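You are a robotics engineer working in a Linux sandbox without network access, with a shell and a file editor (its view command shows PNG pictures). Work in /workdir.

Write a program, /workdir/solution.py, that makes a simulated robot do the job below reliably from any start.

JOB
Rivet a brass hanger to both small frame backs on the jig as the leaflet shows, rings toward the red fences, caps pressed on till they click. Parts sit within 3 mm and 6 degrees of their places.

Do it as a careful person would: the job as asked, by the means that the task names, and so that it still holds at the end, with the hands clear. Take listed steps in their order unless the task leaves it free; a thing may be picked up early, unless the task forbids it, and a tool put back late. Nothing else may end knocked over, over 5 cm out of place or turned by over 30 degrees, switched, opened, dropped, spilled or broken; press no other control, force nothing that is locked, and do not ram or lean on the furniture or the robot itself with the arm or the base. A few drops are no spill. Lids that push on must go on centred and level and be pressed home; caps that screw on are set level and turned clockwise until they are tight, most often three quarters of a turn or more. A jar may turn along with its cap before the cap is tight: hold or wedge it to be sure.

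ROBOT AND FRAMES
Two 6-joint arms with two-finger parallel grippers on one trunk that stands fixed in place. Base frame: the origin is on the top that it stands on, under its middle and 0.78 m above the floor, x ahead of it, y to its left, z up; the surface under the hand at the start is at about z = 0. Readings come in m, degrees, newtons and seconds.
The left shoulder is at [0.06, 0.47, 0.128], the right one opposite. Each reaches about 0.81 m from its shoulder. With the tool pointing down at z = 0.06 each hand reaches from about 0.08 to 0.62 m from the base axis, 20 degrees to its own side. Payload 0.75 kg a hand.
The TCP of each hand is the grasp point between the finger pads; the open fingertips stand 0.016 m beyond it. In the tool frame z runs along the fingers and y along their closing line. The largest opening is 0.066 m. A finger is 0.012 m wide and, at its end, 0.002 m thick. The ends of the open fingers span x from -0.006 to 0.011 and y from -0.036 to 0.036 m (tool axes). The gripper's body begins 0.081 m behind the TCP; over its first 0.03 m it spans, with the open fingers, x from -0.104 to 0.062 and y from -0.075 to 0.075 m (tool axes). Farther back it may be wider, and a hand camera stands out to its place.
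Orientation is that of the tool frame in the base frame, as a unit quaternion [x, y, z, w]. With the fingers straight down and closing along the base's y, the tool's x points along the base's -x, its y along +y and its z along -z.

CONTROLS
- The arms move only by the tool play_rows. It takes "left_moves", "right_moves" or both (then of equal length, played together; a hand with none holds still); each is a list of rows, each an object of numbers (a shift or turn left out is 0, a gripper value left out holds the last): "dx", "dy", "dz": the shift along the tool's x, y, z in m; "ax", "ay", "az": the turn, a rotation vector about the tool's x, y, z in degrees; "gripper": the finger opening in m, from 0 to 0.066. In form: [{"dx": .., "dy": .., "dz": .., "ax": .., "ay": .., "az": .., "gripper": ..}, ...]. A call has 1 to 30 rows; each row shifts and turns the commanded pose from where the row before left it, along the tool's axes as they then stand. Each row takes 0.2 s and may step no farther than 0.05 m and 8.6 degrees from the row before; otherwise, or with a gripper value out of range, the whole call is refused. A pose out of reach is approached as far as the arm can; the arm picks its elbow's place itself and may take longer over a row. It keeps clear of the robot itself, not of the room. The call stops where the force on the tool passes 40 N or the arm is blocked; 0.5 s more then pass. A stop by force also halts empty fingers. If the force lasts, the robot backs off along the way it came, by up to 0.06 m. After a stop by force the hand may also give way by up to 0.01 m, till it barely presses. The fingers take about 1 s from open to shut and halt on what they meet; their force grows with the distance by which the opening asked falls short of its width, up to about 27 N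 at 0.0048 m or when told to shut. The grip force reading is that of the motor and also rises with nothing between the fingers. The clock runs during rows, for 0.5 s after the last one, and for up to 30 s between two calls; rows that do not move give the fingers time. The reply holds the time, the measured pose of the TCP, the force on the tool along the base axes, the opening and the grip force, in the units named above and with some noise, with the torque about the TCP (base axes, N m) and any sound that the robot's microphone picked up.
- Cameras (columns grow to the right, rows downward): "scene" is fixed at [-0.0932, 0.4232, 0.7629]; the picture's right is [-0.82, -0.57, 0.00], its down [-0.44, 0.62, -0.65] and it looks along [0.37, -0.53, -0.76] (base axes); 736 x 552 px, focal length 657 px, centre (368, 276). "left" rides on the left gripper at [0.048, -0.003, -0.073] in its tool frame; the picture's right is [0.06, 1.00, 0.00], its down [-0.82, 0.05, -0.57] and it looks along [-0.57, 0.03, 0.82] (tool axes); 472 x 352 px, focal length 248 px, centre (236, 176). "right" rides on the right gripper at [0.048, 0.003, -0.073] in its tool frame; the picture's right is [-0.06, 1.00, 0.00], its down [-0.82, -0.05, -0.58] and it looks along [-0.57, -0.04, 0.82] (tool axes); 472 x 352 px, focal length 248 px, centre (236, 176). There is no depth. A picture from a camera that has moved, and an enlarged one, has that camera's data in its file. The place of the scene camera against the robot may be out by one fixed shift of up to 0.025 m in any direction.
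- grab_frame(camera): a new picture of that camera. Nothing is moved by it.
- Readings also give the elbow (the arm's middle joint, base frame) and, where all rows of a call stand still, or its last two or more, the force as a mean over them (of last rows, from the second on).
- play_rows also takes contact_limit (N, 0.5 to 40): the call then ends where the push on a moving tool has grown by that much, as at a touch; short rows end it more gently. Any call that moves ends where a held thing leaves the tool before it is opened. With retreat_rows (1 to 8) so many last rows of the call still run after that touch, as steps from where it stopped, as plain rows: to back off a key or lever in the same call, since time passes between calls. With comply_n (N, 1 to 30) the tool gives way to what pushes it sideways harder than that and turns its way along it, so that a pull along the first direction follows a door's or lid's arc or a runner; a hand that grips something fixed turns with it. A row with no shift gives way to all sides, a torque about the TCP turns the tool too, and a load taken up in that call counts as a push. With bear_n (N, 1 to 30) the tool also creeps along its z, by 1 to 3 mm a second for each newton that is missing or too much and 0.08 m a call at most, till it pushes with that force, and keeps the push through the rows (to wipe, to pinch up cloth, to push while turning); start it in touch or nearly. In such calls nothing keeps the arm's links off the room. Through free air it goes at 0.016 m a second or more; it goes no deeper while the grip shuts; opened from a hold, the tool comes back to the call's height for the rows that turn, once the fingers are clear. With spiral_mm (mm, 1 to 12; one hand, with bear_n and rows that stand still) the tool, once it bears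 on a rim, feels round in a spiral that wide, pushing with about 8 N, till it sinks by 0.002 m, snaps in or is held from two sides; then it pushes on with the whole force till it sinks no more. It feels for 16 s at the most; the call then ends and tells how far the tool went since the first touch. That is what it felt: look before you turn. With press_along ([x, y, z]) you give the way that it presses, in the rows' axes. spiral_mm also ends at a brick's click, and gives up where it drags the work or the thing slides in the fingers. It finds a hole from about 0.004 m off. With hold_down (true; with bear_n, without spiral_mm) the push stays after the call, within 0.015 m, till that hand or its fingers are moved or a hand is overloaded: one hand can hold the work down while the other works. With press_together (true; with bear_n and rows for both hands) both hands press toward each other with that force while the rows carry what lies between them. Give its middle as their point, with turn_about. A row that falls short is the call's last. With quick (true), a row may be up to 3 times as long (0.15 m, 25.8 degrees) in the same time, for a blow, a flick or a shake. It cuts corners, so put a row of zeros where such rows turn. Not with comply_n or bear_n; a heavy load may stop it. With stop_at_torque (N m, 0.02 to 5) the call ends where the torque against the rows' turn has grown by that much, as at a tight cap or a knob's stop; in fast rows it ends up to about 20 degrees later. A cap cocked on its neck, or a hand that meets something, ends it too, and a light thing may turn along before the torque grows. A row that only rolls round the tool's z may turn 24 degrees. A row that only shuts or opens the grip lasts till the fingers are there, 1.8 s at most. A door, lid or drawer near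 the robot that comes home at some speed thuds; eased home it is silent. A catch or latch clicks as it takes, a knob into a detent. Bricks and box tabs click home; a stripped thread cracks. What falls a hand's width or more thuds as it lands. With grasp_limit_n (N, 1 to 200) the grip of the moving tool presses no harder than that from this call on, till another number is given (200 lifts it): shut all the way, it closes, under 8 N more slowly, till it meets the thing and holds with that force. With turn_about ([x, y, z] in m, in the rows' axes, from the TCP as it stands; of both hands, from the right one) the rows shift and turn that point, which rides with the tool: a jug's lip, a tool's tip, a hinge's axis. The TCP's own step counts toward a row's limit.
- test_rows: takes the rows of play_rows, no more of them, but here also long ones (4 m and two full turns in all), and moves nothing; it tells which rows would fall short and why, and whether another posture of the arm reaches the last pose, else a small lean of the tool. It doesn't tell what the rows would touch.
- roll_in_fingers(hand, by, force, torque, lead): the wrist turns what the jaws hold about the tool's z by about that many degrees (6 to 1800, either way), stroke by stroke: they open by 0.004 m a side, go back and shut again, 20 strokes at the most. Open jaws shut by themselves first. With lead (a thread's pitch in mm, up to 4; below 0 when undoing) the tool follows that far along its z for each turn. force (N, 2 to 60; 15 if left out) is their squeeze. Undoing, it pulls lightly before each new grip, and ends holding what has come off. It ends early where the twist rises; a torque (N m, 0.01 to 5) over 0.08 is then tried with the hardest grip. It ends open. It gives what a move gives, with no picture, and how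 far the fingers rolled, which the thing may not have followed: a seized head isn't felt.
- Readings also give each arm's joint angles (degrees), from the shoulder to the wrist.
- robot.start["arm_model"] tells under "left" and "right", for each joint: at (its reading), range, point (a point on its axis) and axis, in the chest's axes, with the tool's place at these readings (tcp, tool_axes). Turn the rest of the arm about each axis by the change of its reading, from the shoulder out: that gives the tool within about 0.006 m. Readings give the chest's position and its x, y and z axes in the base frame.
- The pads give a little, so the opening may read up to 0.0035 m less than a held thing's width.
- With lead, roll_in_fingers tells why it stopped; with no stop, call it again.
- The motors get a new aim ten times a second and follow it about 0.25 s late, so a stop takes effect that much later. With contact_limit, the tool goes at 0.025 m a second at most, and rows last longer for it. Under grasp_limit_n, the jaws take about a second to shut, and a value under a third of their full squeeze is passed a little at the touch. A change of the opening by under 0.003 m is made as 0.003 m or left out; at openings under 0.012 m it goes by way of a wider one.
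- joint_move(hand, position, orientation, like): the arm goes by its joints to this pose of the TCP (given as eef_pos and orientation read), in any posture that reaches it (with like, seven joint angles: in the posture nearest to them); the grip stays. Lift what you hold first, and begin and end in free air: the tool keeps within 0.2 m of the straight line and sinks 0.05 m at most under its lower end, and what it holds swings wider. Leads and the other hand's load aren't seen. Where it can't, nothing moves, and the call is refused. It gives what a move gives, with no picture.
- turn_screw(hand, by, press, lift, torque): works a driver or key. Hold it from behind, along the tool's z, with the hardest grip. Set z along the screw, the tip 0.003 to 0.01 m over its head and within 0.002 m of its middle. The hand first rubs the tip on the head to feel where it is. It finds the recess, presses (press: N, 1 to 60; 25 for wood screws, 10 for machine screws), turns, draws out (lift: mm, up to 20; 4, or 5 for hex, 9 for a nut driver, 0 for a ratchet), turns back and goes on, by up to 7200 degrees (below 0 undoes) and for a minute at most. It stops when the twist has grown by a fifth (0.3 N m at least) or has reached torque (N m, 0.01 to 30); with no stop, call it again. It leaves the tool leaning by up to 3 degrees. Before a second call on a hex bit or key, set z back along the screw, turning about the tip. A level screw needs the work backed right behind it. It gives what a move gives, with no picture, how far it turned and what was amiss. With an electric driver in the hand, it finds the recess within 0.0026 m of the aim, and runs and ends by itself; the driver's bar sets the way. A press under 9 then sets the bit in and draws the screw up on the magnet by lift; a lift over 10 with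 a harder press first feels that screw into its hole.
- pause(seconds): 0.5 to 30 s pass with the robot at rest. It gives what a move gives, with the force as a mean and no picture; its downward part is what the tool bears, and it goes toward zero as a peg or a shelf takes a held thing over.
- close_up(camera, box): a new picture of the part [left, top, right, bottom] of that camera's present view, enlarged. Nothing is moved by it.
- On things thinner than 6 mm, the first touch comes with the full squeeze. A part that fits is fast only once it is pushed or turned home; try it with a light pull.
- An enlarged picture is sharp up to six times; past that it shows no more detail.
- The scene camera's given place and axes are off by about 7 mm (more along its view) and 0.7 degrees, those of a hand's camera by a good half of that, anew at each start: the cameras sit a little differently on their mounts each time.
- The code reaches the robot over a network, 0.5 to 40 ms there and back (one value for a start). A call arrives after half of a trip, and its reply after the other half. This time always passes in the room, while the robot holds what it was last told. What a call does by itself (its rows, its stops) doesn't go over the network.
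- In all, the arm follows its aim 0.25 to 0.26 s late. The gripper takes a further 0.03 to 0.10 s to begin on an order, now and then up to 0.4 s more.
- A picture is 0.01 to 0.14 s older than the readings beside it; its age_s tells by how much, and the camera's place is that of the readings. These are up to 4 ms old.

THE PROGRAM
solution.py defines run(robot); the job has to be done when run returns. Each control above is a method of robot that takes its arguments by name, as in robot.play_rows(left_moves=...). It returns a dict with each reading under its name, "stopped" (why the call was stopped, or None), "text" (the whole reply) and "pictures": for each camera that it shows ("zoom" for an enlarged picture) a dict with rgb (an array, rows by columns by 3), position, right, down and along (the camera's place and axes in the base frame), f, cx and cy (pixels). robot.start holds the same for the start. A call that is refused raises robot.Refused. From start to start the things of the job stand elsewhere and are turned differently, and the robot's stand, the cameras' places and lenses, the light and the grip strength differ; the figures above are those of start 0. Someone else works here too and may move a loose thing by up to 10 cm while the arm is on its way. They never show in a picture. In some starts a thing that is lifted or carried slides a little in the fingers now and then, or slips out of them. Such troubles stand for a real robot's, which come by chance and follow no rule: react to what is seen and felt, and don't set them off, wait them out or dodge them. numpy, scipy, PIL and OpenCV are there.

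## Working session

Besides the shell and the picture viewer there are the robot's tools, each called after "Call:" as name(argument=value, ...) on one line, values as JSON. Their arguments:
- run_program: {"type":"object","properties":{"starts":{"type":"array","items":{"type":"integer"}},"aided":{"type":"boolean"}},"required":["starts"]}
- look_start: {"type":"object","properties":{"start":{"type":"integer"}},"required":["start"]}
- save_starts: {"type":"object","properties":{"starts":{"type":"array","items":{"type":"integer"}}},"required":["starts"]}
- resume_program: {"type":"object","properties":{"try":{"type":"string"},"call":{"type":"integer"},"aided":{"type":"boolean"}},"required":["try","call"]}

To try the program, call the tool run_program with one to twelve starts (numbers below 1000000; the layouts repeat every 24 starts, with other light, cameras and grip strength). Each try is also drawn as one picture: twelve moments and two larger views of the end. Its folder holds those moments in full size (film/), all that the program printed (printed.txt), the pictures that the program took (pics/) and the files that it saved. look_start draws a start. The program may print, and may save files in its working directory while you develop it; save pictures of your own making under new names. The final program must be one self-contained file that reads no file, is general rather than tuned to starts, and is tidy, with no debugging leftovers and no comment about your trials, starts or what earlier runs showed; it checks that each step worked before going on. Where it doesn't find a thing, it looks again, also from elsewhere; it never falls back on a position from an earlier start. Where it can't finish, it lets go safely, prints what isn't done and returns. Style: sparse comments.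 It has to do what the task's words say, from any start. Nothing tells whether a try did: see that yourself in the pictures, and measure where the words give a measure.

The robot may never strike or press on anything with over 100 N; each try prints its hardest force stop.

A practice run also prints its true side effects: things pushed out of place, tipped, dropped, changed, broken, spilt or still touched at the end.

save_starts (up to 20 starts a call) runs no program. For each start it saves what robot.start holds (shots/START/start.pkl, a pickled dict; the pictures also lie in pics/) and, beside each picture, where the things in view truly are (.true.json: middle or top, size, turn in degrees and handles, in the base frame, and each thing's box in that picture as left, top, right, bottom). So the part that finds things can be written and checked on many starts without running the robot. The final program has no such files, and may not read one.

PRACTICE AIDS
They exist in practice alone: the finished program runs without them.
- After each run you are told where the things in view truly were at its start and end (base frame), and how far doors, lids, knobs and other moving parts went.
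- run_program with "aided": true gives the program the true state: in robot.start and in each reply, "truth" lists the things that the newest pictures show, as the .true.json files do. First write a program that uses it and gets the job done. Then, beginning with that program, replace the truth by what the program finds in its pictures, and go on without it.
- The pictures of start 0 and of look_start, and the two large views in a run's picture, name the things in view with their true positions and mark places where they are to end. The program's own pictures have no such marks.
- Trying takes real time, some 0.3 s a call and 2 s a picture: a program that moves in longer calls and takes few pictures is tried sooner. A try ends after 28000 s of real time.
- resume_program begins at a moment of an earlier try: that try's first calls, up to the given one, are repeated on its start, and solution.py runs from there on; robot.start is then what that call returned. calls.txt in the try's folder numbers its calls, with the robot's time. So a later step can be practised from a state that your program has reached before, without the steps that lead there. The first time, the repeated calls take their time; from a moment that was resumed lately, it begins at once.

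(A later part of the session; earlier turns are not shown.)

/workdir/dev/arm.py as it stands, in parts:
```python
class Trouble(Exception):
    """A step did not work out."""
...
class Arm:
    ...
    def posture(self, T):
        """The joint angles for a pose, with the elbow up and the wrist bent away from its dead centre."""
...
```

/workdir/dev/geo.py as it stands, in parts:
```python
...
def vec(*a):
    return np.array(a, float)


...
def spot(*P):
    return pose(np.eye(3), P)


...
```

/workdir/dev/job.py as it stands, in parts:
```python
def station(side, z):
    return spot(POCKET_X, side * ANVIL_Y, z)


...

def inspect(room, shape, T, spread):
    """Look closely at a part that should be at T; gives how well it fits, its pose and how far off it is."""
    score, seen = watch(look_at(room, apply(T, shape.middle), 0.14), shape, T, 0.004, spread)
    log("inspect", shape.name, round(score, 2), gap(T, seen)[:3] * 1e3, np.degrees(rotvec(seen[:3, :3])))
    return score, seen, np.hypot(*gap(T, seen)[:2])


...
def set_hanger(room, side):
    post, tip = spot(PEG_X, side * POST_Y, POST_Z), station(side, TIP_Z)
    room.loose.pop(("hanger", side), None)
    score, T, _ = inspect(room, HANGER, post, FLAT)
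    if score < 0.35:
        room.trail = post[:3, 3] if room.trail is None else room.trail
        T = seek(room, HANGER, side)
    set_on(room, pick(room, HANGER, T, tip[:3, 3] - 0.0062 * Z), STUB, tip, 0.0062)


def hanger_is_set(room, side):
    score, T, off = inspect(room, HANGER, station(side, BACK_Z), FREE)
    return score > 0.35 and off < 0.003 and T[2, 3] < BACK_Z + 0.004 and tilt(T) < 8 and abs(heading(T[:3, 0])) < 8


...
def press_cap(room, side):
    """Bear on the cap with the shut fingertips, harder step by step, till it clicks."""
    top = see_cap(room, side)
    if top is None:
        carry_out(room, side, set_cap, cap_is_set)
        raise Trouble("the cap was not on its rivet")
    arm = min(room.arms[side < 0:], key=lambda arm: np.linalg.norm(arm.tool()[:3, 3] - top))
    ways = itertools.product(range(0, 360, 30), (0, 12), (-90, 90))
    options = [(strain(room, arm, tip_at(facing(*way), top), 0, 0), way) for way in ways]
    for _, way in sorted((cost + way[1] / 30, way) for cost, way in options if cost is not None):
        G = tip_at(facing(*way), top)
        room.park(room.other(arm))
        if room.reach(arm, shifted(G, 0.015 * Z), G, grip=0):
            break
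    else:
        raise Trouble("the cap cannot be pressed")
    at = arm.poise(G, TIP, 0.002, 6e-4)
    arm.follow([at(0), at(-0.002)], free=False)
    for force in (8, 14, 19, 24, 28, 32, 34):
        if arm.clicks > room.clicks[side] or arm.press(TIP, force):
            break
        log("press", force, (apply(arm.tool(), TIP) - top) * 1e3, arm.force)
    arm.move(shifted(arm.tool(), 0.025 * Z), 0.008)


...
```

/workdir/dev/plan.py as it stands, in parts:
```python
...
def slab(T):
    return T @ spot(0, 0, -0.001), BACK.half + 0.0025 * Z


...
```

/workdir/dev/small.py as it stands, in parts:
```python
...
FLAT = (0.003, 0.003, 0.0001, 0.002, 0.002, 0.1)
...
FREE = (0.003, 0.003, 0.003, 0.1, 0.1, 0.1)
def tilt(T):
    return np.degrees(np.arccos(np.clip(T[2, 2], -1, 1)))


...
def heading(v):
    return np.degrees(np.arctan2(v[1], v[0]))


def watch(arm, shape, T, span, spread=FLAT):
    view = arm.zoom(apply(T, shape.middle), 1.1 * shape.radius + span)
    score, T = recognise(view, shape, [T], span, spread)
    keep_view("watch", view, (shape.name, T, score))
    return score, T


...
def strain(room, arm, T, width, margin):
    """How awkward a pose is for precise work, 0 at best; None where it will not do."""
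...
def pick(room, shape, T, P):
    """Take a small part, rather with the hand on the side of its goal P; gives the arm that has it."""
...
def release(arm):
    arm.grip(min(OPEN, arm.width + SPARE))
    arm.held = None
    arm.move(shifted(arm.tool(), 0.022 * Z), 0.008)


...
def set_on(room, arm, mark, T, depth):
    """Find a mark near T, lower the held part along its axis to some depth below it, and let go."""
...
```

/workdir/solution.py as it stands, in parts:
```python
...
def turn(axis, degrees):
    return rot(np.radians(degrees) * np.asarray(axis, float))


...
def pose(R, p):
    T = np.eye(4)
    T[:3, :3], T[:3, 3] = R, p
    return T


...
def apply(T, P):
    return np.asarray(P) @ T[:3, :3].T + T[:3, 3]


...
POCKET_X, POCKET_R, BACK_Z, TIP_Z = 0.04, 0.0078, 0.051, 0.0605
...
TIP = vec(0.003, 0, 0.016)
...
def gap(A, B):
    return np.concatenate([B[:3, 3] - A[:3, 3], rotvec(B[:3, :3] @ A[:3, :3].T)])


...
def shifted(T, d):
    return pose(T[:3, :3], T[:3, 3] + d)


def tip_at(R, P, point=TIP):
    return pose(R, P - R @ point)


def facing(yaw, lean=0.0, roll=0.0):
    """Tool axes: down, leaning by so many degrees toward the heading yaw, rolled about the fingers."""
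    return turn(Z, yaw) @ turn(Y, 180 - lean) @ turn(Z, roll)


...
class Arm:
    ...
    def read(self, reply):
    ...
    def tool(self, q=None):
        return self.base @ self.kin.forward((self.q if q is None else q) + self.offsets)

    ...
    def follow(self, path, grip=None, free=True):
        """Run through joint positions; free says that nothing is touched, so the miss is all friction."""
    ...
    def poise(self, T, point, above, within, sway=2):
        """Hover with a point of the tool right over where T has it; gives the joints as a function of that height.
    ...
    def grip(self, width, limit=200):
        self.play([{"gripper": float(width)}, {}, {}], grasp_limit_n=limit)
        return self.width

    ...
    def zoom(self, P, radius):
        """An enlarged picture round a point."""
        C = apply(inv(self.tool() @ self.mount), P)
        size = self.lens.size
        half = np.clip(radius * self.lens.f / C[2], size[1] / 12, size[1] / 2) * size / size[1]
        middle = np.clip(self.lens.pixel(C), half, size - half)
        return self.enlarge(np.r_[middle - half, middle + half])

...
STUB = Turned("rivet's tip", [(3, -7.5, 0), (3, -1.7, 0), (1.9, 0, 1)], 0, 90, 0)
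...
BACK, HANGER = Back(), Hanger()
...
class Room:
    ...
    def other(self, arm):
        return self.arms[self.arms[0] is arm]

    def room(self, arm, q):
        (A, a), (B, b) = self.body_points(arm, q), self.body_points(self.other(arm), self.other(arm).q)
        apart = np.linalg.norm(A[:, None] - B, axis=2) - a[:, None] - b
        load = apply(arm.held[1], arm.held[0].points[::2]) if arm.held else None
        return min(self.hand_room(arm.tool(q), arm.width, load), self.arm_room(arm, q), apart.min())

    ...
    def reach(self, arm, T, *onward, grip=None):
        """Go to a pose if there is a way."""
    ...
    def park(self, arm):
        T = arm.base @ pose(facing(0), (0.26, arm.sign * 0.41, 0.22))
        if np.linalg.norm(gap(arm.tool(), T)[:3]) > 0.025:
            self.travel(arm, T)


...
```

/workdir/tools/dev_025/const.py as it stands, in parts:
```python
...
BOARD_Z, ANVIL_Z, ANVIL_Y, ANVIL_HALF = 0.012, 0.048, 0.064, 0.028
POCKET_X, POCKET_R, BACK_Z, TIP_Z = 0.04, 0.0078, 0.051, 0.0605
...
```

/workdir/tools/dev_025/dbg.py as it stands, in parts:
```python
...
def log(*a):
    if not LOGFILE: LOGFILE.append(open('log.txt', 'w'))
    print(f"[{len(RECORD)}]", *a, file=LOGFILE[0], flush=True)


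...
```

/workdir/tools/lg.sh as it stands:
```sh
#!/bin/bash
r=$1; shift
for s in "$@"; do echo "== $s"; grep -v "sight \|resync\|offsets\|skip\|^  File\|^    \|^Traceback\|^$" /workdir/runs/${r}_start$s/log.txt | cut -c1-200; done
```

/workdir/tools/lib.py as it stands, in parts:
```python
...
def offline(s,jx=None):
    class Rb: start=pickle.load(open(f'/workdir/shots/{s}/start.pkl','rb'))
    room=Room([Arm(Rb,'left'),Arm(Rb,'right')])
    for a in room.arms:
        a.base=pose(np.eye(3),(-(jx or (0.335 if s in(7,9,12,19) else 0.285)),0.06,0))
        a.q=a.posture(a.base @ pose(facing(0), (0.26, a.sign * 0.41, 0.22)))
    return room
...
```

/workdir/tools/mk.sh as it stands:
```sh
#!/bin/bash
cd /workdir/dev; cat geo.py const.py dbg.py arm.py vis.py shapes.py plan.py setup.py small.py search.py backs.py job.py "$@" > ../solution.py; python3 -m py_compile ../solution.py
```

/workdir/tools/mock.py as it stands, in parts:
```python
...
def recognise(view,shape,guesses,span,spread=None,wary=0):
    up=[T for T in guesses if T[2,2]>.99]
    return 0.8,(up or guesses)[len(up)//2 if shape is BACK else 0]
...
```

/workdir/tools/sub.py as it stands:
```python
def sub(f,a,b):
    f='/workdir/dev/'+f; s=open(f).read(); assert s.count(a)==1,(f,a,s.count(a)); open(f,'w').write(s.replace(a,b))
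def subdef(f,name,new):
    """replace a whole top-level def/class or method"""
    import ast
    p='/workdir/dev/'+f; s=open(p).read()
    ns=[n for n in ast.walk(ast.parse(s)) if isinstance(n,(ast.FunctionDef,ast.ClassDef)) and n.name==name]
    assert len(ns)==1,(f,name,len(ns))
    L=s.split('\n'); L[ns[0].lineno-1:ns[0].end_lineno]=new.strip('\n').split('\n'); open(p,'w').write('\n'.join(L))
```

```bash
cd /workdir; cp solution.py tools/final_028.py; cp -r dev tools/dev_028; python3 - <<'E'
exec(open('tools/sub.py').read())
sub('small.py','''def watch(arm, shape, T, span, spread=FLAT):
    view = arm.zoom(apply(T, shape.middle), 1.1 * shape.radius + span)
    score, T = recognise(view, shape, [T], span, spread)
''','''def watch(arm, shape, T, span, spread=FLAT, turns=(0,)):
    view = arm.zoom(apply(T, shape.middle), 1.1 * shape.radius + span)
    score, T = recognise(view, shape, [T @ pose(turn(Z, a), np.zeros(3)) for a in turns], span, spread)
''')
sub('job.py','''def inspect(room, shape, T, spread):''','''def inspect(room, shape, T, spread, turns=(0,)):''')
sub('job.py','''shape, T, 0.004, spread)
    log("inspect"''','''shape, T, 0.004, spread, turns)
    log("inspect"''')
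sub('job.py','''    set_on(room, pick(room, HANGER, T, tip[:3, 3] - 0.0062 * Z), STUB, tip, 0.0062)
''','''    arm = pick(room, HANGER, T, tip[:3, 3] - 0.0062 * Z)
    set_on(room, arm, STUB, tip, 0.0062)
    square_hanger(room, arm, side)


def square_hanger(room, arm, side):
    """Swing a hanger about its rivet till it points at the fence, by closing the fingers lightly on its ring."""
    for _ in range(3):
        score, T, off = inspect(room, HANGER, station(side, BACK_Z), FLAT, range(-15, 16, 5))
        if score < 0.35 or off > 0.003 or abs(heading(T[:3, 0])) < 2:
            return
        G = tip_at(facing(0), T[:3, 3] + (0.027, 0, 0.0007))
        room.park(room.other(arm))
        if room.reach(arm, shifted(G, 0.022 * Z), G, grip=0.048):
            at = arm.poise(G, TIP, 0.004, 5e-4)
            arm.follow([at(0.002), at(0)], free=False)
            arm.grip(0, 8)
            log("square", gap(G, arm.tool())[:3] * 1e3, arm.width)
            release(arm)
''')
sub('job.py','''tilt(T) < 8 and abs(heading(T[:3, 0])) < 8''','''tilt(T) < 8 and abs(heading(T[:3, 0])) < 5''')
E
cat > dev/inject2.py <<'E'


_holds = upright_holds
def upright_holds(room, arm, shape, H, P, width):
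    return [(c, turn(Z, (7 if P[1] > 0 else -11) * (shape is HANGER)) @ R) for c, R in _holds(room, arm, shape, H, P, width)]
E
tools/mk.sh inject2.py && OMP_NUM_THREADS=1 timeout 500 python3 tools/mock.py 12 | tail -3; tail -1 /tmp/mock/log.txt; grep -c square /tmp/mock/log.txt
```

```text
time 45.76490330696106
[359] END {1: [], -1: []}
6
```

Call:
run_program(starts=[132,125,134], aided=true)

```text
start 132: the program ran to its end; ended at 940 s after 502 calls; force stops 0; side effects: none; picture: runs/029_start132/film.png
truly, at the start (base frame, m): press rivet middle [0.201, 0.294, 0.007], turned 159.0 degrees; small frame back middle [0.335, 0.145, 0.05], turned -90.0 degrees; brass hanger middle [0.334, 0.242, 0.027], turned -90.0 degrees; small frame back middle [0.335, -0.265, 0.05], turned 90.0 degrees; brass hanger middle [0.333, -0.362, 0.027], turned -90.0 degrees; rivet cap middle [0.471, 0.098, 0.017], turned -10.0 degrees; rivet cap middle [0.47, -0.124, 0.017], turned -69.0 degrees; riveting jig middle [0.335, -0.06, 0.035], turned -90.0 degrees; riveting board middle [0.335, -0.06, 0.024], turned -90.0 degrees; rubber stamp middle [0.26, 0.34, 0.039], turned -75.0 degrees; mortar crumb middle [0.487, 0.209, -0.004], turned -90.0 degrees; riveting leaflet middle [0.59, -0.16, 0.133], turned -90.0 degrees; tile shard middle [0.441, 0.403, -0.004], turned -90.0 degrees; tile shard middle [0.562, 0.117, -0.004], turned -90.0 degrees; mortar lump middle [0.447, 0.474, 0.004], turned -90.0 degrees; ink pad middle [0.29, 0.49, 0.008], turned -90.0 degrees
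truly, at the end (base frame, m): small frame back middle [0.334, 0.004, 0.05], turned -88.0 degrees; brass hanger middle [0.391, 0.006, 0.054], turned -84.0 degrees; small frame back middle [0.334, -0.123, 0.05], turned -90.0 degrees; brass hanger middle [0.391, -0.124, 0.054], turned -90.0 degrees; rivet cap middle [0.375, 0.005, 0.058], turned -27.0 degrees; rivet cap middle [0.375, -0.124, 0.058], turned 157.0 degrees; rubber stamp middle [0.26, 0.34, 0.039], turned -75.0 degrees; ink pad middle [0.29, 0.49, 0.008], turned -90.0 degrees; tile shard middle [0.441, 0.403, -0.004], turned -90.0 degrees; mortar lump middle [0.495, 0.409, -0.002], turned -90.0 degrees; wooden caddy middle [0.53, -0.523, 0.033], turned -66.0 degrees; wire spool middle [0.509, -0.592, 0.015], turned -70.0 degrees; picture hanger middle [0.569, -0.46, 0.017], turned -90.0 degrees; wood offcut middle [0.551, -0.564, 0.014], turned -78.0 degrees; riveting jig middle [0.335, -0.06, 0.035], turned -90.0 degrees; riveting board middle [0.335, -0.06, 0.024], turned -90.0 degrees

start 125: the program ran to its end; ended at 888 s after 504 calls; force stops 0; side effects: none; picture: runs/029_start125/film.png
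truly, at the start (base frame, m): press rivet middle [0.2, 0.205, 0.019], turned -170.0 degrees; small frame back middle [0.285, 0.145, 0.05], turned -90.0 degrees; brass hanger middle [0.284, 0.242, 0.027], turned -90.0 degrees; press rivet middle [0.135, -0.163, 0.007], turned 107.0 degrees; small frame back middle [0.285, -0.265, 0.05], turned 90.0 degrees; brass hanger middle [0.283, -0.362, 0.027], turned -90.0 degrees; rivet cap middle [0.395, 0.147, 0.017], turned 37.0 degrees; rivet cap middle [0.395, -0.305, 0.017], turned -115.0 degrees; riveting jig middle [0.285, -0.06, 0.035], turned -90.0 degrees; riveting board middle [0.285, -0.06, 0.024], turned -90.0 degrees; mortar crumb middle [0.437, 0.209, -0.004], turned -90.0 degrees; riveting leaflet middle [0.54, -0.16, 0.133], turned -90.0 degrees; tile shard middle [0.391, 0.403, -0.004], turned -90.0 degrees; tile shard middle [0.512, 0.117, -0.004], turned -90.0 degrees; mortar lump middle [0.445, 0.409, -0.002], turned -90.0 degrees; mortar lump middle [0.397, 0.474, 0.004], turned -90.0 degrees
truly, at the end (base frame, m): small frame back middle [0.284, 0.003, 0.05], turned -88.0 degrees; brass hanger middle [0.341, 0.005, 0.054], turned -90.0 degrees; small frame back middle [0.285, -0.123, 0.05], turned -91.0 degrees; brass hanger middle [0.34, -0.124, 0.054], turned -88.0 degrees; rivet cap middle [0.325, 0.005, 0.058], turned 20.0 degrees; rivet cap middle [0.324, -0.124, 0.058], turned -100.0 degrees; tile shard middle [0.391, 0.403, -0.004], turned -90.0 degrees; wooden caddy middle [0.48, -0.523, 0.033], turned -66.0 degrees; picture hanger middle [0.519, -0.46, 0.017], turned -90.0 degrees; picture hanger middle [0.525, -0.48, 0.01], turned -138.0 degrees; mortar crumb middle [0.437, 0.209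, -0.004], turned -90.0 degrees; wood offcut middle [0.501, -0.564, 0.014], turned -78.0 degrees; pencil stub middle [0.537, -0.582, 0.01], turned 119.0 degrees; riveting leaflet middle [0.54, -0.16, 0.133], turned -90.0 degrees; riveting jig middle [0.285, -0.06, 0.035], turned -90.0 degrees; riveting board middle [0.285, -0.06, 0.024], turned -90.0 degrees

start 134: the program ran to its end; ended at 878 s after 474 calls; force stops 0; side effects: none; picture: runs/029_start134/film.png
truly, at the start (base frame, m): press rivet middle [0.225, 0.216, 0.019], turned 89.0 degrees; small frame back middle [0.285, 0.145, 0.05], turned -90.0 degrees; brass hanger middle [0.284, 0.242, 0.027], turned -90.0 degrees; press rivet middle [0.167, -0.244, 0.019], turned -32.0 degrees; small frame back middle [0.285, -0.265, 0.05], turned 90.0 degrees; brass hanger middle [0.283, -0.362, 0.027], turned -90.0 degrees; rivet cap middle [0.41, 0.09, 0.017], turned -123.0 degrees; rivet cap middle [0.347, -0.207, 0.017], turned -144.0 degrees; riveting jig middle [0.285, -0.06, 0.035], turned -90.0 degrees; riveting board middle [0.285, -0.06, 0.024], turned -90.0 degrees; mortar crumb middle [0.437, 0.209, -0.004], turned -90.0 degrees; riveting leaflet middle [0.54, -0.16, 0.133], turned -90.0 degrees; rubber stamp middle [0.21, 0.34, 0.039], turned -75.0 degrees; tile shard middle [0.391, 0.403, -0.004], turned -90.0 degrees; tile shard middle [0.512, 0.117, -0.004], turned -90.0 degrees; mortar lump middle [0.445, 0.409, -0.002], turned -90.0 degrees
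truly, at the end (base frame, m): small frame back middle [0.284, 0.003, 0.05], turned -90.0 degrees; brass hanger middle [0.341, 0.004, 0.054], turned -89.0 degrees; small frame back middle [0.285, -0.124, 0.05], turned -92.0 degrees; brass hanger middle [0.342, -0.125, 0.054], turned -90.0 degrees; rivet cap middle [0.325, 0.004, 0.058], turned -108.0 degrees; rivet cap middle [0.325, -0.125, 0.058], turned -172.0 degrees; ink pad middle [0.24, 0.49, 0.008], turned -90.0 degrees; tile shard middle [0.391, 0.403, -0.004], turned -90.0 degrees; mortar lump middle [0.397, 0.474, 0.004], turned -90.0 degrees; mortar lump middle [0.445, 0.409, -0.002], turned -90.0 degrees; wooden caddy middle [0.48, -0.523, 0.033], turned -66.0 degrees; picture hanger middle [0.519, -0.46, 0.017], turned -90.0 degrees; mortar lump middle [0.538, 0.439, 0.011], turned -90.0 degrees; wood offcut middle [0.501, -0.564, 0.014], turned -78.0 degrees; riveting jig middle [0.285, -0.06, 0.035], turned -90.0 degrees; riveting leaflet middle [0.54, -0.16, 0.133], turned -90.0 degrees
```

```bash
cd /workdir; for s in 132 125 134; do echo == $s; tools/lg.sh 029 $s | awk '/set_hanger/{p=1} /set_cap/{p=0} p' | grep -E "inspect hanger|square|poise|down" | cut -c1-130 | grep -v "inspect hanger 0.[0-9]* .*\[ *-\?0\.[0-9]* *-\?0\.[0-9]* *-\?0\.[0-9]*\]$" | tail -22; done
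```

```text
== 132
[294] poise 1 [ 0.38  0.03 -0.31] elbow 121
[308] poise 3 [0.32 0.06 0.13] elbow 48
[311] down 5.2 [ 0.7  -2.25 -1.56] 2 [-7.24 11.34  4.06]
[324] poise 5 [ 0.26 -0.31  0.12] elbow 48
[327] down 2.4 [ 0.96 -0.33 -3.8 ] 2 [  6.97 -11.33   2.26]
[332] inspect hanger 0.65 [-0.12  1.3  -0.1 ] [-0.03 -0.02  5.38]
[335] inspect hanger 0.62 [ 0.27  1.19 -0.08] [-0.02  0.01  5.09]
[338] inspect hanger 0.62 [-0.48  1.18 -0.12] [-0.03 -0.01  5.27]
[341] inspect hanger 0.43 [ 0.72  0.82 -1.23] [ 0.49 -1.56  0.99]
[351] poise 1 [-0.38 -0.57 -0.51] elbow 130
[366] poise 4 [-0.34  0.28 -0.25] elbow 82
[368] down 0.5 [ 0.71 -0.16 -5.79] 2 [-6.07 -6.69 -0.65]
[373] inspect hanger 0.68 [ 0.5   0.86 -0.07] [ -0.02   0.   -10.31]
[380] poise 4 [0.12 0.69 0.11] elbow 78
[382] square [ 0.51 -0.01  0.07] 0.0278
[390] inspect hanger 0.71 [-0.9   1.41 -0.89] [ 0.07  1.12 -0.13]
== 125
[289] poise 1 [-0.39  0.17 -1.13] elbow 124
[307] poise 7 [-0.62  0.43  0.11] elbow 56
[309] down 1.2 [ 0.49  0.03 -4.94] 1 [-3.72  6.11  1.91]
[314] inspect hanger 0.59 [-0.47 -0.8  -0.07] [0.   0.01 5.88]
[323] poise 6 [ 0.62 -0.21  0.18] elbow 51
[325] square [ 0.22 -1.42  0.09] 0.0281
[333] inspect hanger 0.59 [-0.33  0.14 -0.45] [-1.34  1.94 -0.68]
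[338] inspect hanger 0.8 [-0.08 -0.09  0.05] [ 0.01  0.03 -0.4 ]
[343] poise 1 [-0.44  0.7  -0.42] elbow 138
[362] poise 8 [-0.01 -0.55 -0.35] elbow 90
[364] down 0.9 [ 0.57  0.71 -5.21] 1 [-4.82 -6.23  0.3 ]
[369] inspect hanger 0.68 [ 0.1   0.72 -0.08] [ -0.02   0.01 -11.45]
[381] poise 9 [-0.63  0.01 -0.02] elbow 87
[383] square [-0.04  0.56  0.35] 0.0281
[391] inspect hanger 0.73 [-0.94  1.19 -0.46] [-0.49  1.17  1.45]
== 134
[283] poise 1 [ 0.04  0.09 -0.03] elbow 125
[299] poise 5 [ 0.2  -0.44 -0.01] elbow 57
[301] down 0.6 [-0.57 -0.36 -5.52] 1 [-6.13 11.06 -1.13]
[306] inspect hanger 0.59 [-0.42 -0.61 -0.06] [0.   0.03 5.75]
[312] poise 3 [-0.22  0.44 -0.35] elbow 53
[314] square [ 0.8  -0.01 -0.25] 0.0279
[322] inspect hanger 0.6 [-0.95 -1.32 -0.22] [-0.56  1.51 -0.13]
[327] inspect hanger 0.78 [ 0.42 -0.2   0.04] [ 0.01  0.02 -0.4 ]
[334] poise 3 [-0.18  0.01  0.34] elbow 138
[349] poise 4 [0.45 0.01 0.14] elbow 91
[351] down 0.0 [ 0.92  0.77 -6.23] 1 [-4.48 -5.51 -0.27]
[356] inspect hanger 0.65 [ 0.16  1.21 -0.08] [ -0.02   0.   -10.62]
[362] poise 3 [0.35 0.21 0.21] elbow 87
[364] square [0.06 1.1  0.38] 0.0279
[372] inspect hanger 0.69 [-0.74 -1.15 -0.43] [-1.78  1.35  0.23]
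```

```bash
cd /workdir; python3 - <<'E'
exec(open('tools/sub.py').read())
subdef('job.py','square_hanger','''def come_over(room, arm, P, ways, width):
    """Bring the fingertips over a place, facing the easiest of these ways; gives the pose that has them there."""
    options = [(strain(room, arm, tip_at(facing(*way), P), width, 0), way) for way in ways]
    room.park(room.other(arm))
    for _, way in sorted((cost + way[1] / 30, way) for cost, way in options if cost is not None):
        G = tip_at(facing(*way), P)
        if room.reach(arm, shifted(G, 0.015 * Z), G, grip=width):
            return G
    raise Trouble(f"the {arm.side} hand cannot get over the rivet")


def see_hanger(room, side, spread):
    """The pose of the hanger on this side's rivet, or None."""
    score, T, off = inspect(room, HANGER, station(side, BACK_Z), spread, range(-15, 16, 3))
    return T if score > 0.35 and off < 0.003 else None


def square_hanger(room, arm, side):
    """Swing a hanger about its rivet till it points at the fence, by closing the fingers lightly on its ring."""
    for _ in range(3):
        T = see_hanger(room, side, FLAT)
        if T is None or abs(heading(T[:3, 0])) < 2:
            return
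        G = come_over(room, arm, T[:3, 3] + (0.027, 0, 0.001), itertools.product([0], (0, 6, 12), (0, 180)), 0.048)
        at = arm.poise(G, TIP, 0.004, 5e-4)
        arm.follow([at(0.002), at(0)], free=False)
        arm.grip(0, 8)
        log("square", gap(G, arm.tool())[:3] * 1e3, arm.width, G[:3, 2])
        release(arm)
''')
subdef('job.py','hanger_is_set','''def hanger_is_set(room, side):
    T = see_hanger(room, side, FREE)
    return T is not None and T[2, 3] < BACK_Z + 0.004 and tilt(T) < 8 and abs(heading(T[:3, 0])) < 4.5
''')
sub('job.py','''    ways = itertools.product(range(0, 360, 30), (0, 12), (-90, 90))
    options = [(strain(room, arm, tip_at(facing(*way), top), 0, 0), way) for way in ways]
    for _, way in sorted((cost + way[1] / 30, way) for cost, way in options if cost is not None):
        G = tip_at(facing(*way), top)
        room.park(room.other(arm))
        if room.reach(arm, shifted(G, 0.015 * Z), G, grip=0):
            break
    else:
        raise Trouble("the cap cannot be pressed")
''','''    G = come_over(room, arm, top, itertools.product(range(0, 360, 30), (0, 12), (-90, 90)), 0)
''')
sub('job.py','''    if score < 0.35:
        room.trail = post[:3, 3] if room.trail is None else room.trail
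''','''    if score < 0.35:
        room.trail = post[:3, 3] if room.trail is None else room.trail
''')
E
sed -n '/^def set_hanger/,/^def set_cap/p' dev/job.py; cat > /tmp/t.py <<'E'
import os; os.environ['MODS']='geo const arm vis shapes plan setup small'
exec(open('/workdir/tools/lib.py').read())
for s in (12,5):
    room=offline(s)
    for k in (-1,1): room.loose['back',k]=slab(spot(0,k*ANVIL_Y,ANVIL_Z))
    for arm in room.arms:
        P=vec(POCKET_X+0.027,arm.sign*ANVIL_Y,BACK_Z+0.001)
        for way in itertools.product([0],(0,6,12),(0,180)):
            T=tip_at(facing(*way),P); q=arm.posture(T)
            print(s,arm.side,way,strain(room,arm,T,0.048,0),None if q is None else np.degrees(q[[2,5]]).round())
E
OMP_NUM_THREADS=1 python3 /tmp/t.py
```

```text
def set_hanger(room, side):
    post, tip = spot(PEG_X, side * POST_Y, POST_Z), station(side, TIP_Z)
    room.loose.pop(("hanger", side), None)
    score, T, _ = inspect(room, HANGER, post, FLAT)
    if score < 0.35:
        room.trail = post[:3, 3] if room.trail is None else room.trail
        T = seek(room, HANGER, side)
    arm = pick(room, HANGER, T, tip[:3, 3] - 0.0062 * Z)
    set_on(room, arm, STUB, tip, 0.0062)
    square_hanger(room, arm, side)


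def come_over(room, arm, P, ways, width):
    """Bring the fingertips over a place, facing the easiest of these ways; gives the pose that has them there."""
    options = [(strain(room, arm, tip_at(facing(*way), P), width, 0), way) for way in ways]
    room.park(room.other(arm))
    for _, way in sorted((cost + way[1] / 30, way) for cost, way in options if cost is not None):
        G = tip_at(facing(*way), P)
        if room.reach(arm, shifted(G, 0.015 * Z), G, grip=width):
            return G
    raise Trouble(f"the {arm.side} hand cannot get over the rivet")


def see_hanger(room, side, spread):
    """The pose of the hanger on this side's rivet, or None."""
    score, T, off = inspect(room, HANGER, station(side, BACK_Z), spread, range(-15, 16, 3))
    return T if score > 0.35 and off < 0.003 else None


def square_hanger(room, arm, side):
    """Swing a hanger about its rivet till it points at the fence, by closing the fingers lightly on its ring."""
    for _ in range(3):
        T = see_hanger(room, side, FLAT)
        if T is None or abs(heading(T[:3, 0])) < 2:
            return
        G = come_over(room, arm, T[:3, 3] + (0.027, 0, 0.001), itertools.product([0], (0, 6, 12), (0, 180)), 0.048)
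        at = arm.poise(G, TIP, 0.004, 5e-4)
        arm.follow([at(0.002), at(0)], free=False)
        arm.grip(0, 8)
        log("square", gap(G, arm.tool())[:3] * 1e3, arm.width, G[:3, 2])
        release(arm)


def hanger_is_set(room, side):
    T = see_hanger(room, side, FREE)
    return T is not None and T[2, 3] < BACK_Z + 0.004 and tilt(T) < 8 and abs(heading(T[:3, 0])) < 4.5


def set_cap(room, side):
12 left (0, 0, 0) None [32. 53.]
12 left (0, 0, 180) 2.778640168560171 [  35. -126.]
12 left (0, 6, 0) 1.1421812113466336 [43. 56.]
12 left (0, 6, 180) 0.7079174045892672 [  45. -124.]
12 left (0, 12, 0) 0.2875865184547699 [51. 59.]
12 left (0, 12, 180) 0.27575535337546 [  52. -120.]
12 right (0, 0, 0) 0.03929007405284022 [77. 45.]
12 right (0, 0, 180) 0.11732194655980302 [  79. -134.]
12 right (0, 6, 0) 0.04251676794421584 [82. 49.]
12 right (0, 6, 180) 0.11399720416051654 [  84. -131.]
12 right (0, 12, 0) 0.04670322674955423 [87. 54.]
12 right (0, 12, 180) 0.10969531788307074 [  88. -126.]
5 left (0, 0, 0) 0.25361280321272023 [51. 58.]
5 left (0, 0, 180) 0.24947484571904033 [  53. -122.]
5 left (0, 6, 0) 0.0528696034546305 [57. 61.]
5 left (0, 6, 180) 0.10364285157729619 [  59. -119.]
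5 left (0, 12, 0) 0.056247256268925266 [63. 64.]
5 left (0, 12, 180) 0.1001790167093518 [  64. -115.]
5 right (0, 0, 0) 0.043201405417655936 [88. 50.]
5 right (0, 0, 180) 0.11334077186334215 [  89. -130.]
5 right (0, 6, 0) 0.04710832683787132 [92. 54.]
5 right (0, 6, 180) 0.10933411717492905 [  93. -125.]
5 right (0, 12, 0) 0.05198022258581814 [96. 60.]
5 right (0, 12, 180) 0.10434725785210937 [  97. -120.]
```

```bash
cd /workdir && ls && ls dev tools && wc -l dev/*.py tools/final_028.py solution.py
```

```text
__pycache__
dev
pics
runs
shots
solution.py
start0
tools
dev:
arm.py
arm0.py
backs.py
base0.py
const.py
dbg.py
geo.py
inject.py
inject2.py
job.py
plan.py
search.py
setup.py
shapes.py
small.py
vis.py
x1.py
x2.py
x3.py
x4.py
x5.py
x6.py
x7.py

tools:
ba.py
c.py
calfit.py
calls.py
dev_023
dev_024
dev_025
dev_028
final_028.py
kin.py
lg.sh
lib.py
mk.sh
mock.py
mont.py
plot.py
strip.py
sub.py
track.py
truth.py
watch.py
   301 dev/arm.py
    44 dev/arm0.py
   189 dev/backs.py
    46 dev/base0.py
    10 dev/const.py
    62 dev/dbg.py
   123 dev/geo.py
    25 dev/inject.py
     5 dev/inject2.py
   260 dev/job.py
   167 dev/plan.py
   131 dev/search.py
    48 dev/setup.py
   180 dev/shapes.py
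   273 dev/small.py
   142 dev/vis.py
    37 dev/x1.py
    24 dev/x2.py
    31 dev/x3.py
    31 dev/x4.py
    57 dev/x5.py
    50 dev/x6.py
    17 dev/x7.py
  1761 tools/final_028.py
  1884 solution.py
  5898 total
```

```bash
cd /workdir && cat dev/job.py && cat dev/inject2.py && cat tools/mk.sh
```

```text
def station(side, z):
    return spot(POCKET_X, side * ANVIL_Y, z)


def turning_spots(room, side):
    """Level places on the stands and anvils within reach of a hand that can serve this side."""
    P = np.array([(x, y, 0) for x, y in ((0, STAND_Y), (-0.025, ANVIL_Y), (-0.025, -ANVIL_Y), (0, -STAND_Y))])
    P[:, 2] = room.level(P)
    return P[int(side < 0):]


def seek(room, shape, side):
    """Find a part: on this side of the jig and round where it was lost, then under the back, then anywhere."""
    home, trail = vec(0.11 if shape is CAP else -0.06, 0.24 * side), vec(9, 9) if room.trail is None else room.trail
    taken = [(station(-side, 0)[:3, 3], 0.035)] + [(vec(0, -side * POST_Y, 0), 0.02)] * (shape is HANGER)
    barren = [(P, 0.01) for P, _ in room.misses if len(room.missed(P)) > 2]
    near = lambda P: (bell(P, home, (0.08, 0.13)) + 0.05) * (P[..., 1] * side > -0.05) + 20 * bell(P, trail, 0.06)
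    T = Search(room, near).find(shape, taken + barren)
    if T is None:
        if shape is RIVET:
            uncover(room, side)
        T = Search(room, lambda P: 0.08 + 5 * bell(P, vec(0, side * STAND_Y), 0.06)).find(shape, taken)
    if T is None:
        raise Trouble(f"no {shape.name} is to be found")
    return T


def fetch(room, shape, side, P):
    """Get a small part into a hand that can stand it upright at P; gives that arm."""
    T = None
    for _ in range(6):
        T = seek(room, shape, side) if T is None else T
        C = apply(T, shape.middle)
        log("found", C * 1e3, round(tilt(T)))
        overhang = distance(vec(*C[:2], ANVIL_Z), room.loose["back", side]) < (0.04 if room.missed(C) else 0.004)
        if shape is RIVET and overhang and C[2] < ANVIL_Z:
            uncover(room, side)
        arm = pick(room, shape, T, P)
        if shape is RIVET and not on_stand(room.loose["back", side][0], side):
            T = set_aright(room, arm, [vec(-0.07, side * 0.305, BOARD_Z)])
            square_back(room, room.arms[side < 0])
        elif upright_holds(room, arm, *arm.held, P, arm.width):
            return arm
        else:
            T = set_aright(room, arm, turning_spots(room, side))
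        T = confirm(room, shape, T, 0.012)
    raise Trouble(f"the {shape.name} will not stand upright")


def inspect(room, shape, T, spread, turns=(0,)):
    """Look closely at a part that should be at T; gives how well it fits, its pose and how far off it is."""
    score, seen = watch(look_at(room, apply(T, shape.middle), 0.14), shape, T, 0.004, spread, turns)
    log("inspect", shape.name, round(score, 2), gap(T, seen)[:3] * 1e3, np.degrees(rotvec(seen[:3, :3])))
    return score, seen, np.hypot(*gap(T, seen)[:2])


def set_rivet(room, side):
    rim = station(side, ANVIL_Z)
    set_on(room, fetch(room, RIVET, side, rim[:3, 3] - 0.003 * Z), POCKET, rim, 0.003)


def rivet_is_set(room, side):
    score, T, off = inspect(room, RIVET, station(side, ANVIL_Z - 0.002), (0.002, 0.002, 0.0003, 0.15, 0.15, 1e-5))
    return score > 0.5 and off < 0.0025 and tilt(T) < 4


def set_back(room, side):
    arm, watcher = room.arms[::side]
    T = square_back(room, arm)
    look_at(room, vec(0.01, side * ANVIL_Y, TIP_Z), 0.24, [watcher], (-90, -60, -120))
    sight_jig(watcher, watcher.look(), False, room.in_sight)
    score, tip = watch(watcher, STUB, station(side, TIP_Z), 0.003, LEVEL)
    log("tip", round(score, 2), tip[:3, 3] * 1e3)
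    if score < 0.3 and not rivet_is_set(room, side):
        carry_out(room, side, set_rivet, rivet_is_set)
    if score < 0.3:
        raise Trouble("the rivet is not to be seen in its pocket")
    take_back(room, arm, T, spot(0, side * ANVIL_Y, ANVIL_Z))
    lay_back(room, arm, watcher, tip[:3, 3])


def back_is_set(room, side):
    home = spot(0, side * ANVIL_Y, ANVIL_Z)
    arm = look_at(room, vec(0, side * ANVIL_Y, BACK_Z), 0.25, yaws=(-90, -60, -120))
    view = arm.look()
    score, T = recognise(view, BACK, [home], 0.005, FREE)
    sharp, _ = watch(arm, CROWN, station(side, TIP_Z), 0.003, LEVEL)
    log("inspect back", round(score, 2), gap(home, T)[:3] * 1e3, np.degrees(rotvec(T[:3, :3])), round(sharp, 2))
    return min(score, sharp) > 0.4 and np.linalg.norm(gap(home, T)[:3]) < 0.006 and tilt(T) < 2.8


def set_hanger(room, side):
    post, tip = spot(PEG_X, side * POST_Y, POST_Z), station(side, TIP_Z)
    room.loose.pop(("hanger", side), None)
    score, T, _ = inspect(room, HANGER, post, FLAT)
    if score < 0.35:
        room.trail = post[:3, 3] if room.trail is None else room.trail
        T = seek(room, HANGER, side)
    arm = pick(room, HANGER, T, tip[:3, 3] - 0.0062 * Z)
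    set_on(room, arm, STUB, tip, 0.0062)
    square_hanger(room, arm, side)


def come_over(room, arm, P, ways, width):
    """Bring the fingertips over a place, facing the easiest of these ways; gives the pose that has them there."""
    options = [(strain(room, arm, tip_at(facing(*way), P), width, 0), way) for way in ways]
    room.park(room.other(arm))
    for _, way in sorted((cost + way[1] / 30, way) for cost, way in options if cost is not None):
        G = tip_at(facing(*way), P)
        if room.reach(arm, shifted(G, 0.015 * Z), G, grip=width):
            return G
    raise Trouble(f"the {arm.side} hand cannot get over the rivet")


def see_hanger(room, side, spread):
    """The pose of the hanger on this side's rivet, or None."""
    score, T, off = inspect(room, HANGER, station(side, BACK_Z), spread, range(-15, 16, 3))
    return T if score > 0.35 and off < 0.003 else None


def square_hanger(room, arm, side):
    """Swing a hanger about its rivet till it points at the fence, by closing the fingers lightly on its ring."""
    for _ in range(3):
        T = see_hanger(room, side, FLAT)
        if T is None or abs(heading(T[:3, 0])) < 2:
            return
        G = come_over(room, arm, T[:3, 3] + (0.027, 0, 0.001), itertools.product([0], (0, 6, 12), (0, 180)), 0.048)
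        at = arm.poise(G, TIP, 0.004, 5e-4)
        arm.follow([at(0.002), at(0)], free=False)
        arm.grip(0, 8)
        log("square", gap(G, arm.tool())[:3] * 1e3, arm.width, G[:3, 2])
        release(arm)


def hanger_is_set(room, side):
    T = see_hanger(room, side, FREE)
    return T is not None and T[2, 3] < BACK_Z + 0.004 and tilt(T) < 8 and abs(heading(T[:3, 0])) < 4.5


def set_cap(room, side):
    tip = station(side, TIP_Z)
    arm = fetch(room, CAP, side, tip[:3, 3] - 0.007 * Z)
    room.clicks[side] = arm.clicks
    set_on(room, arm, STUB, tip, 0.007)


def see_cap(room, side):
    """The top of the cap on this side's rivet, or None."""
    score, T, off = inspect(room, CAP, station(side, TIP_Z - 0.0065), (0.002, 0.002, 0.0005, 0.05, 0.05, 1e-5))
    return apply(T, (0, 0, 0.01)) if score > 0.4 and off < 0.003 and tilt(T) < 12 else None


def cap_is_set(room, side):
    return see_cap(room, side) is not None


def press_cap(room, side):
    """Bear on the cap with the shut fingertips, harder step by step, till it clicks."""
    top = see_cap(room, side)
    if top is None:
        carry_out(room, side, set_cap, cap_is_set)
        raise Trouble("the cap was not on its rivet")
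    arm = min(room.arms[side < 0:], key=lambda arm: np.linalg.norm(arm.tool()[:3, 3] - top))
    G = come_over(room, arm, top, itertools.product(range(0, 360, 30), (0, 12), (-90, 90)), 0)
    at = arm.poise(G, TIP, 0.002, 6e-4)
    arm.follow([at(0), at(-0.002)], free=False)
    for force in (8, 14, 19, 24, 28, 32, 34):
        if arm.clicks > room.clicks[side] or arm.press(TIP, force):
            break
        log("press", force, (apply(arm.tool(), TIP) - top) * 1e3, arm.force)
    arm.move(shifted(arm.tool(), 0.025 * Z), 0.008)


def cap_is_home(room, side):
    return room.arms[0].clicks > room.clicks[side] and cap_is_set(room, side)


def put_down(room, arm):
    """Set down what a hand holds, on a level place if there is a way to one."""
    shape, H = arm.held
    if shape is BACK:
        return put_back(room, arm, stand_place(arm.sign))
    if shape is not HANGER:
        with contextlib.suppress(Trouble):
            return set_aright(room, arm, turning_spots(room, arm.sign))
    lowest = np.vstack([apply(arm.tool() @ H, shape.points), apply(arm.tool(), finger_points(arm.width))])[:, 2].min()
    foot = vec(*apply(arm.tool() @ H, shape.middle)[:2], lowest - 0.001)
    for P in sorted(turning_spots(room, 1), key=lambda P: np.linalg.norm(P - foot)):
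        G = shifted(arm.tool(), P - foot)
        if room.reach(arm, shifted(G, 0.015 * Z), G):
            room.trail = P
            arm.follow(arm.line(G, 0.005), free=False)
            break
    release(arm)


def recover(room):
    """After a mishap: set down what is held or note where it was lost, and get the hands free."""
    for arm in room.arms:
        shape, H = arm.held or (None, None)
        try:
            if shape:
                room.trail = (arm.tool() @ H)[:3, 3]
                if arm.grip(0, 200 if shape is BACK else 15) > 0.001:
                    put_down(room, arm)
            arm.held = None
            if room.hand_room(arm.tool(), arm.width) < 0.015:
                release(arm)
        except MISHAPS as trouble:
            print(trouble)
            log("TROUBLE in recover", trouble)
            arm.held = None
            arm.grip(min(OPEN, arm.width + SPARE))
        if shape is BACK:
            room.loose.setdefault(("back", arm.sign), slab(spot(*room.trail[:2], ANVIL_Z)))


def carry_out(room, side, action, check):
    """Repeat an action till it is seen to have worked, from one side or another."""
    room.trail = None
    for _ in range(8):
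        log("-----", action.__name__, side)
        for stage in (action, check, check):
            try:
                if stage(room, side) and stage is check:
                    return True
            except MISHAPS as trouble:
                print(trouble)
                log("TROUBLE", trouble, [f.name for f in traceback.extract_tb(trouble.__traceback__)][1:])
                recover(room)
    return False


STEPS = (((-1, 1), [("rivet in its pocket", set_rivet, rivet_is_set)]),
         ((1, -1), [("frame back on the rivet", set_back, back_is_set)]),
         ((1, -1), [("hanger on the rivet", set_hanger, hanger_is_set)]),
         ((-1, 1), [("cap on the rivet", set_cap, cap_is_set), ("cap pressed home", press_cap, cap_is_home)]))


def run(robot):
    robot = Recorder(robot)
    room = Room([Arm(robot, "left"), Arm(robot, "right")])
    undone = {side: [name for _, steps in STEPS for name, _, _ in steps] for side in (1, -1)}
    try:
        prepare(room)
        for sides, steps in STEPS:
            for side, (name, action, check) in itertools.product(sides, steps):
                if undone[side][0] == name and carry_out(room, side, action, check):
                    undone[side].remove(name)
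        for arm in room.arms:
            room.park(arm)
    except MISHAPS as trouble:
        print(trouble)
        log("TROUBLE in run", trouble)
    for arm in room.arms:
        if undone[arm.sign]:
            print(f"Not done on the {arm.side}: {', '.join(undone[arm.sign])}.")
    log("END", undone)


_holds = upright_holds
def upright_holds(room, arm, shape, H, P, width):
    return [(c, turn(Z, (7 if P[1] > 0 else -11) * (shape is HANGER)) @ R) for c, R in _holds(room, arm, shape, H, P, width)]
#!/bin/bash
cd /workdir/dev; cat geo.py const.py dbg.py arm.py vis.py shapes.py plan.py setup.py small.py search.py backs.py job.py "$@" > ../solution.py; python3 -m py_compile ../solution.py
```

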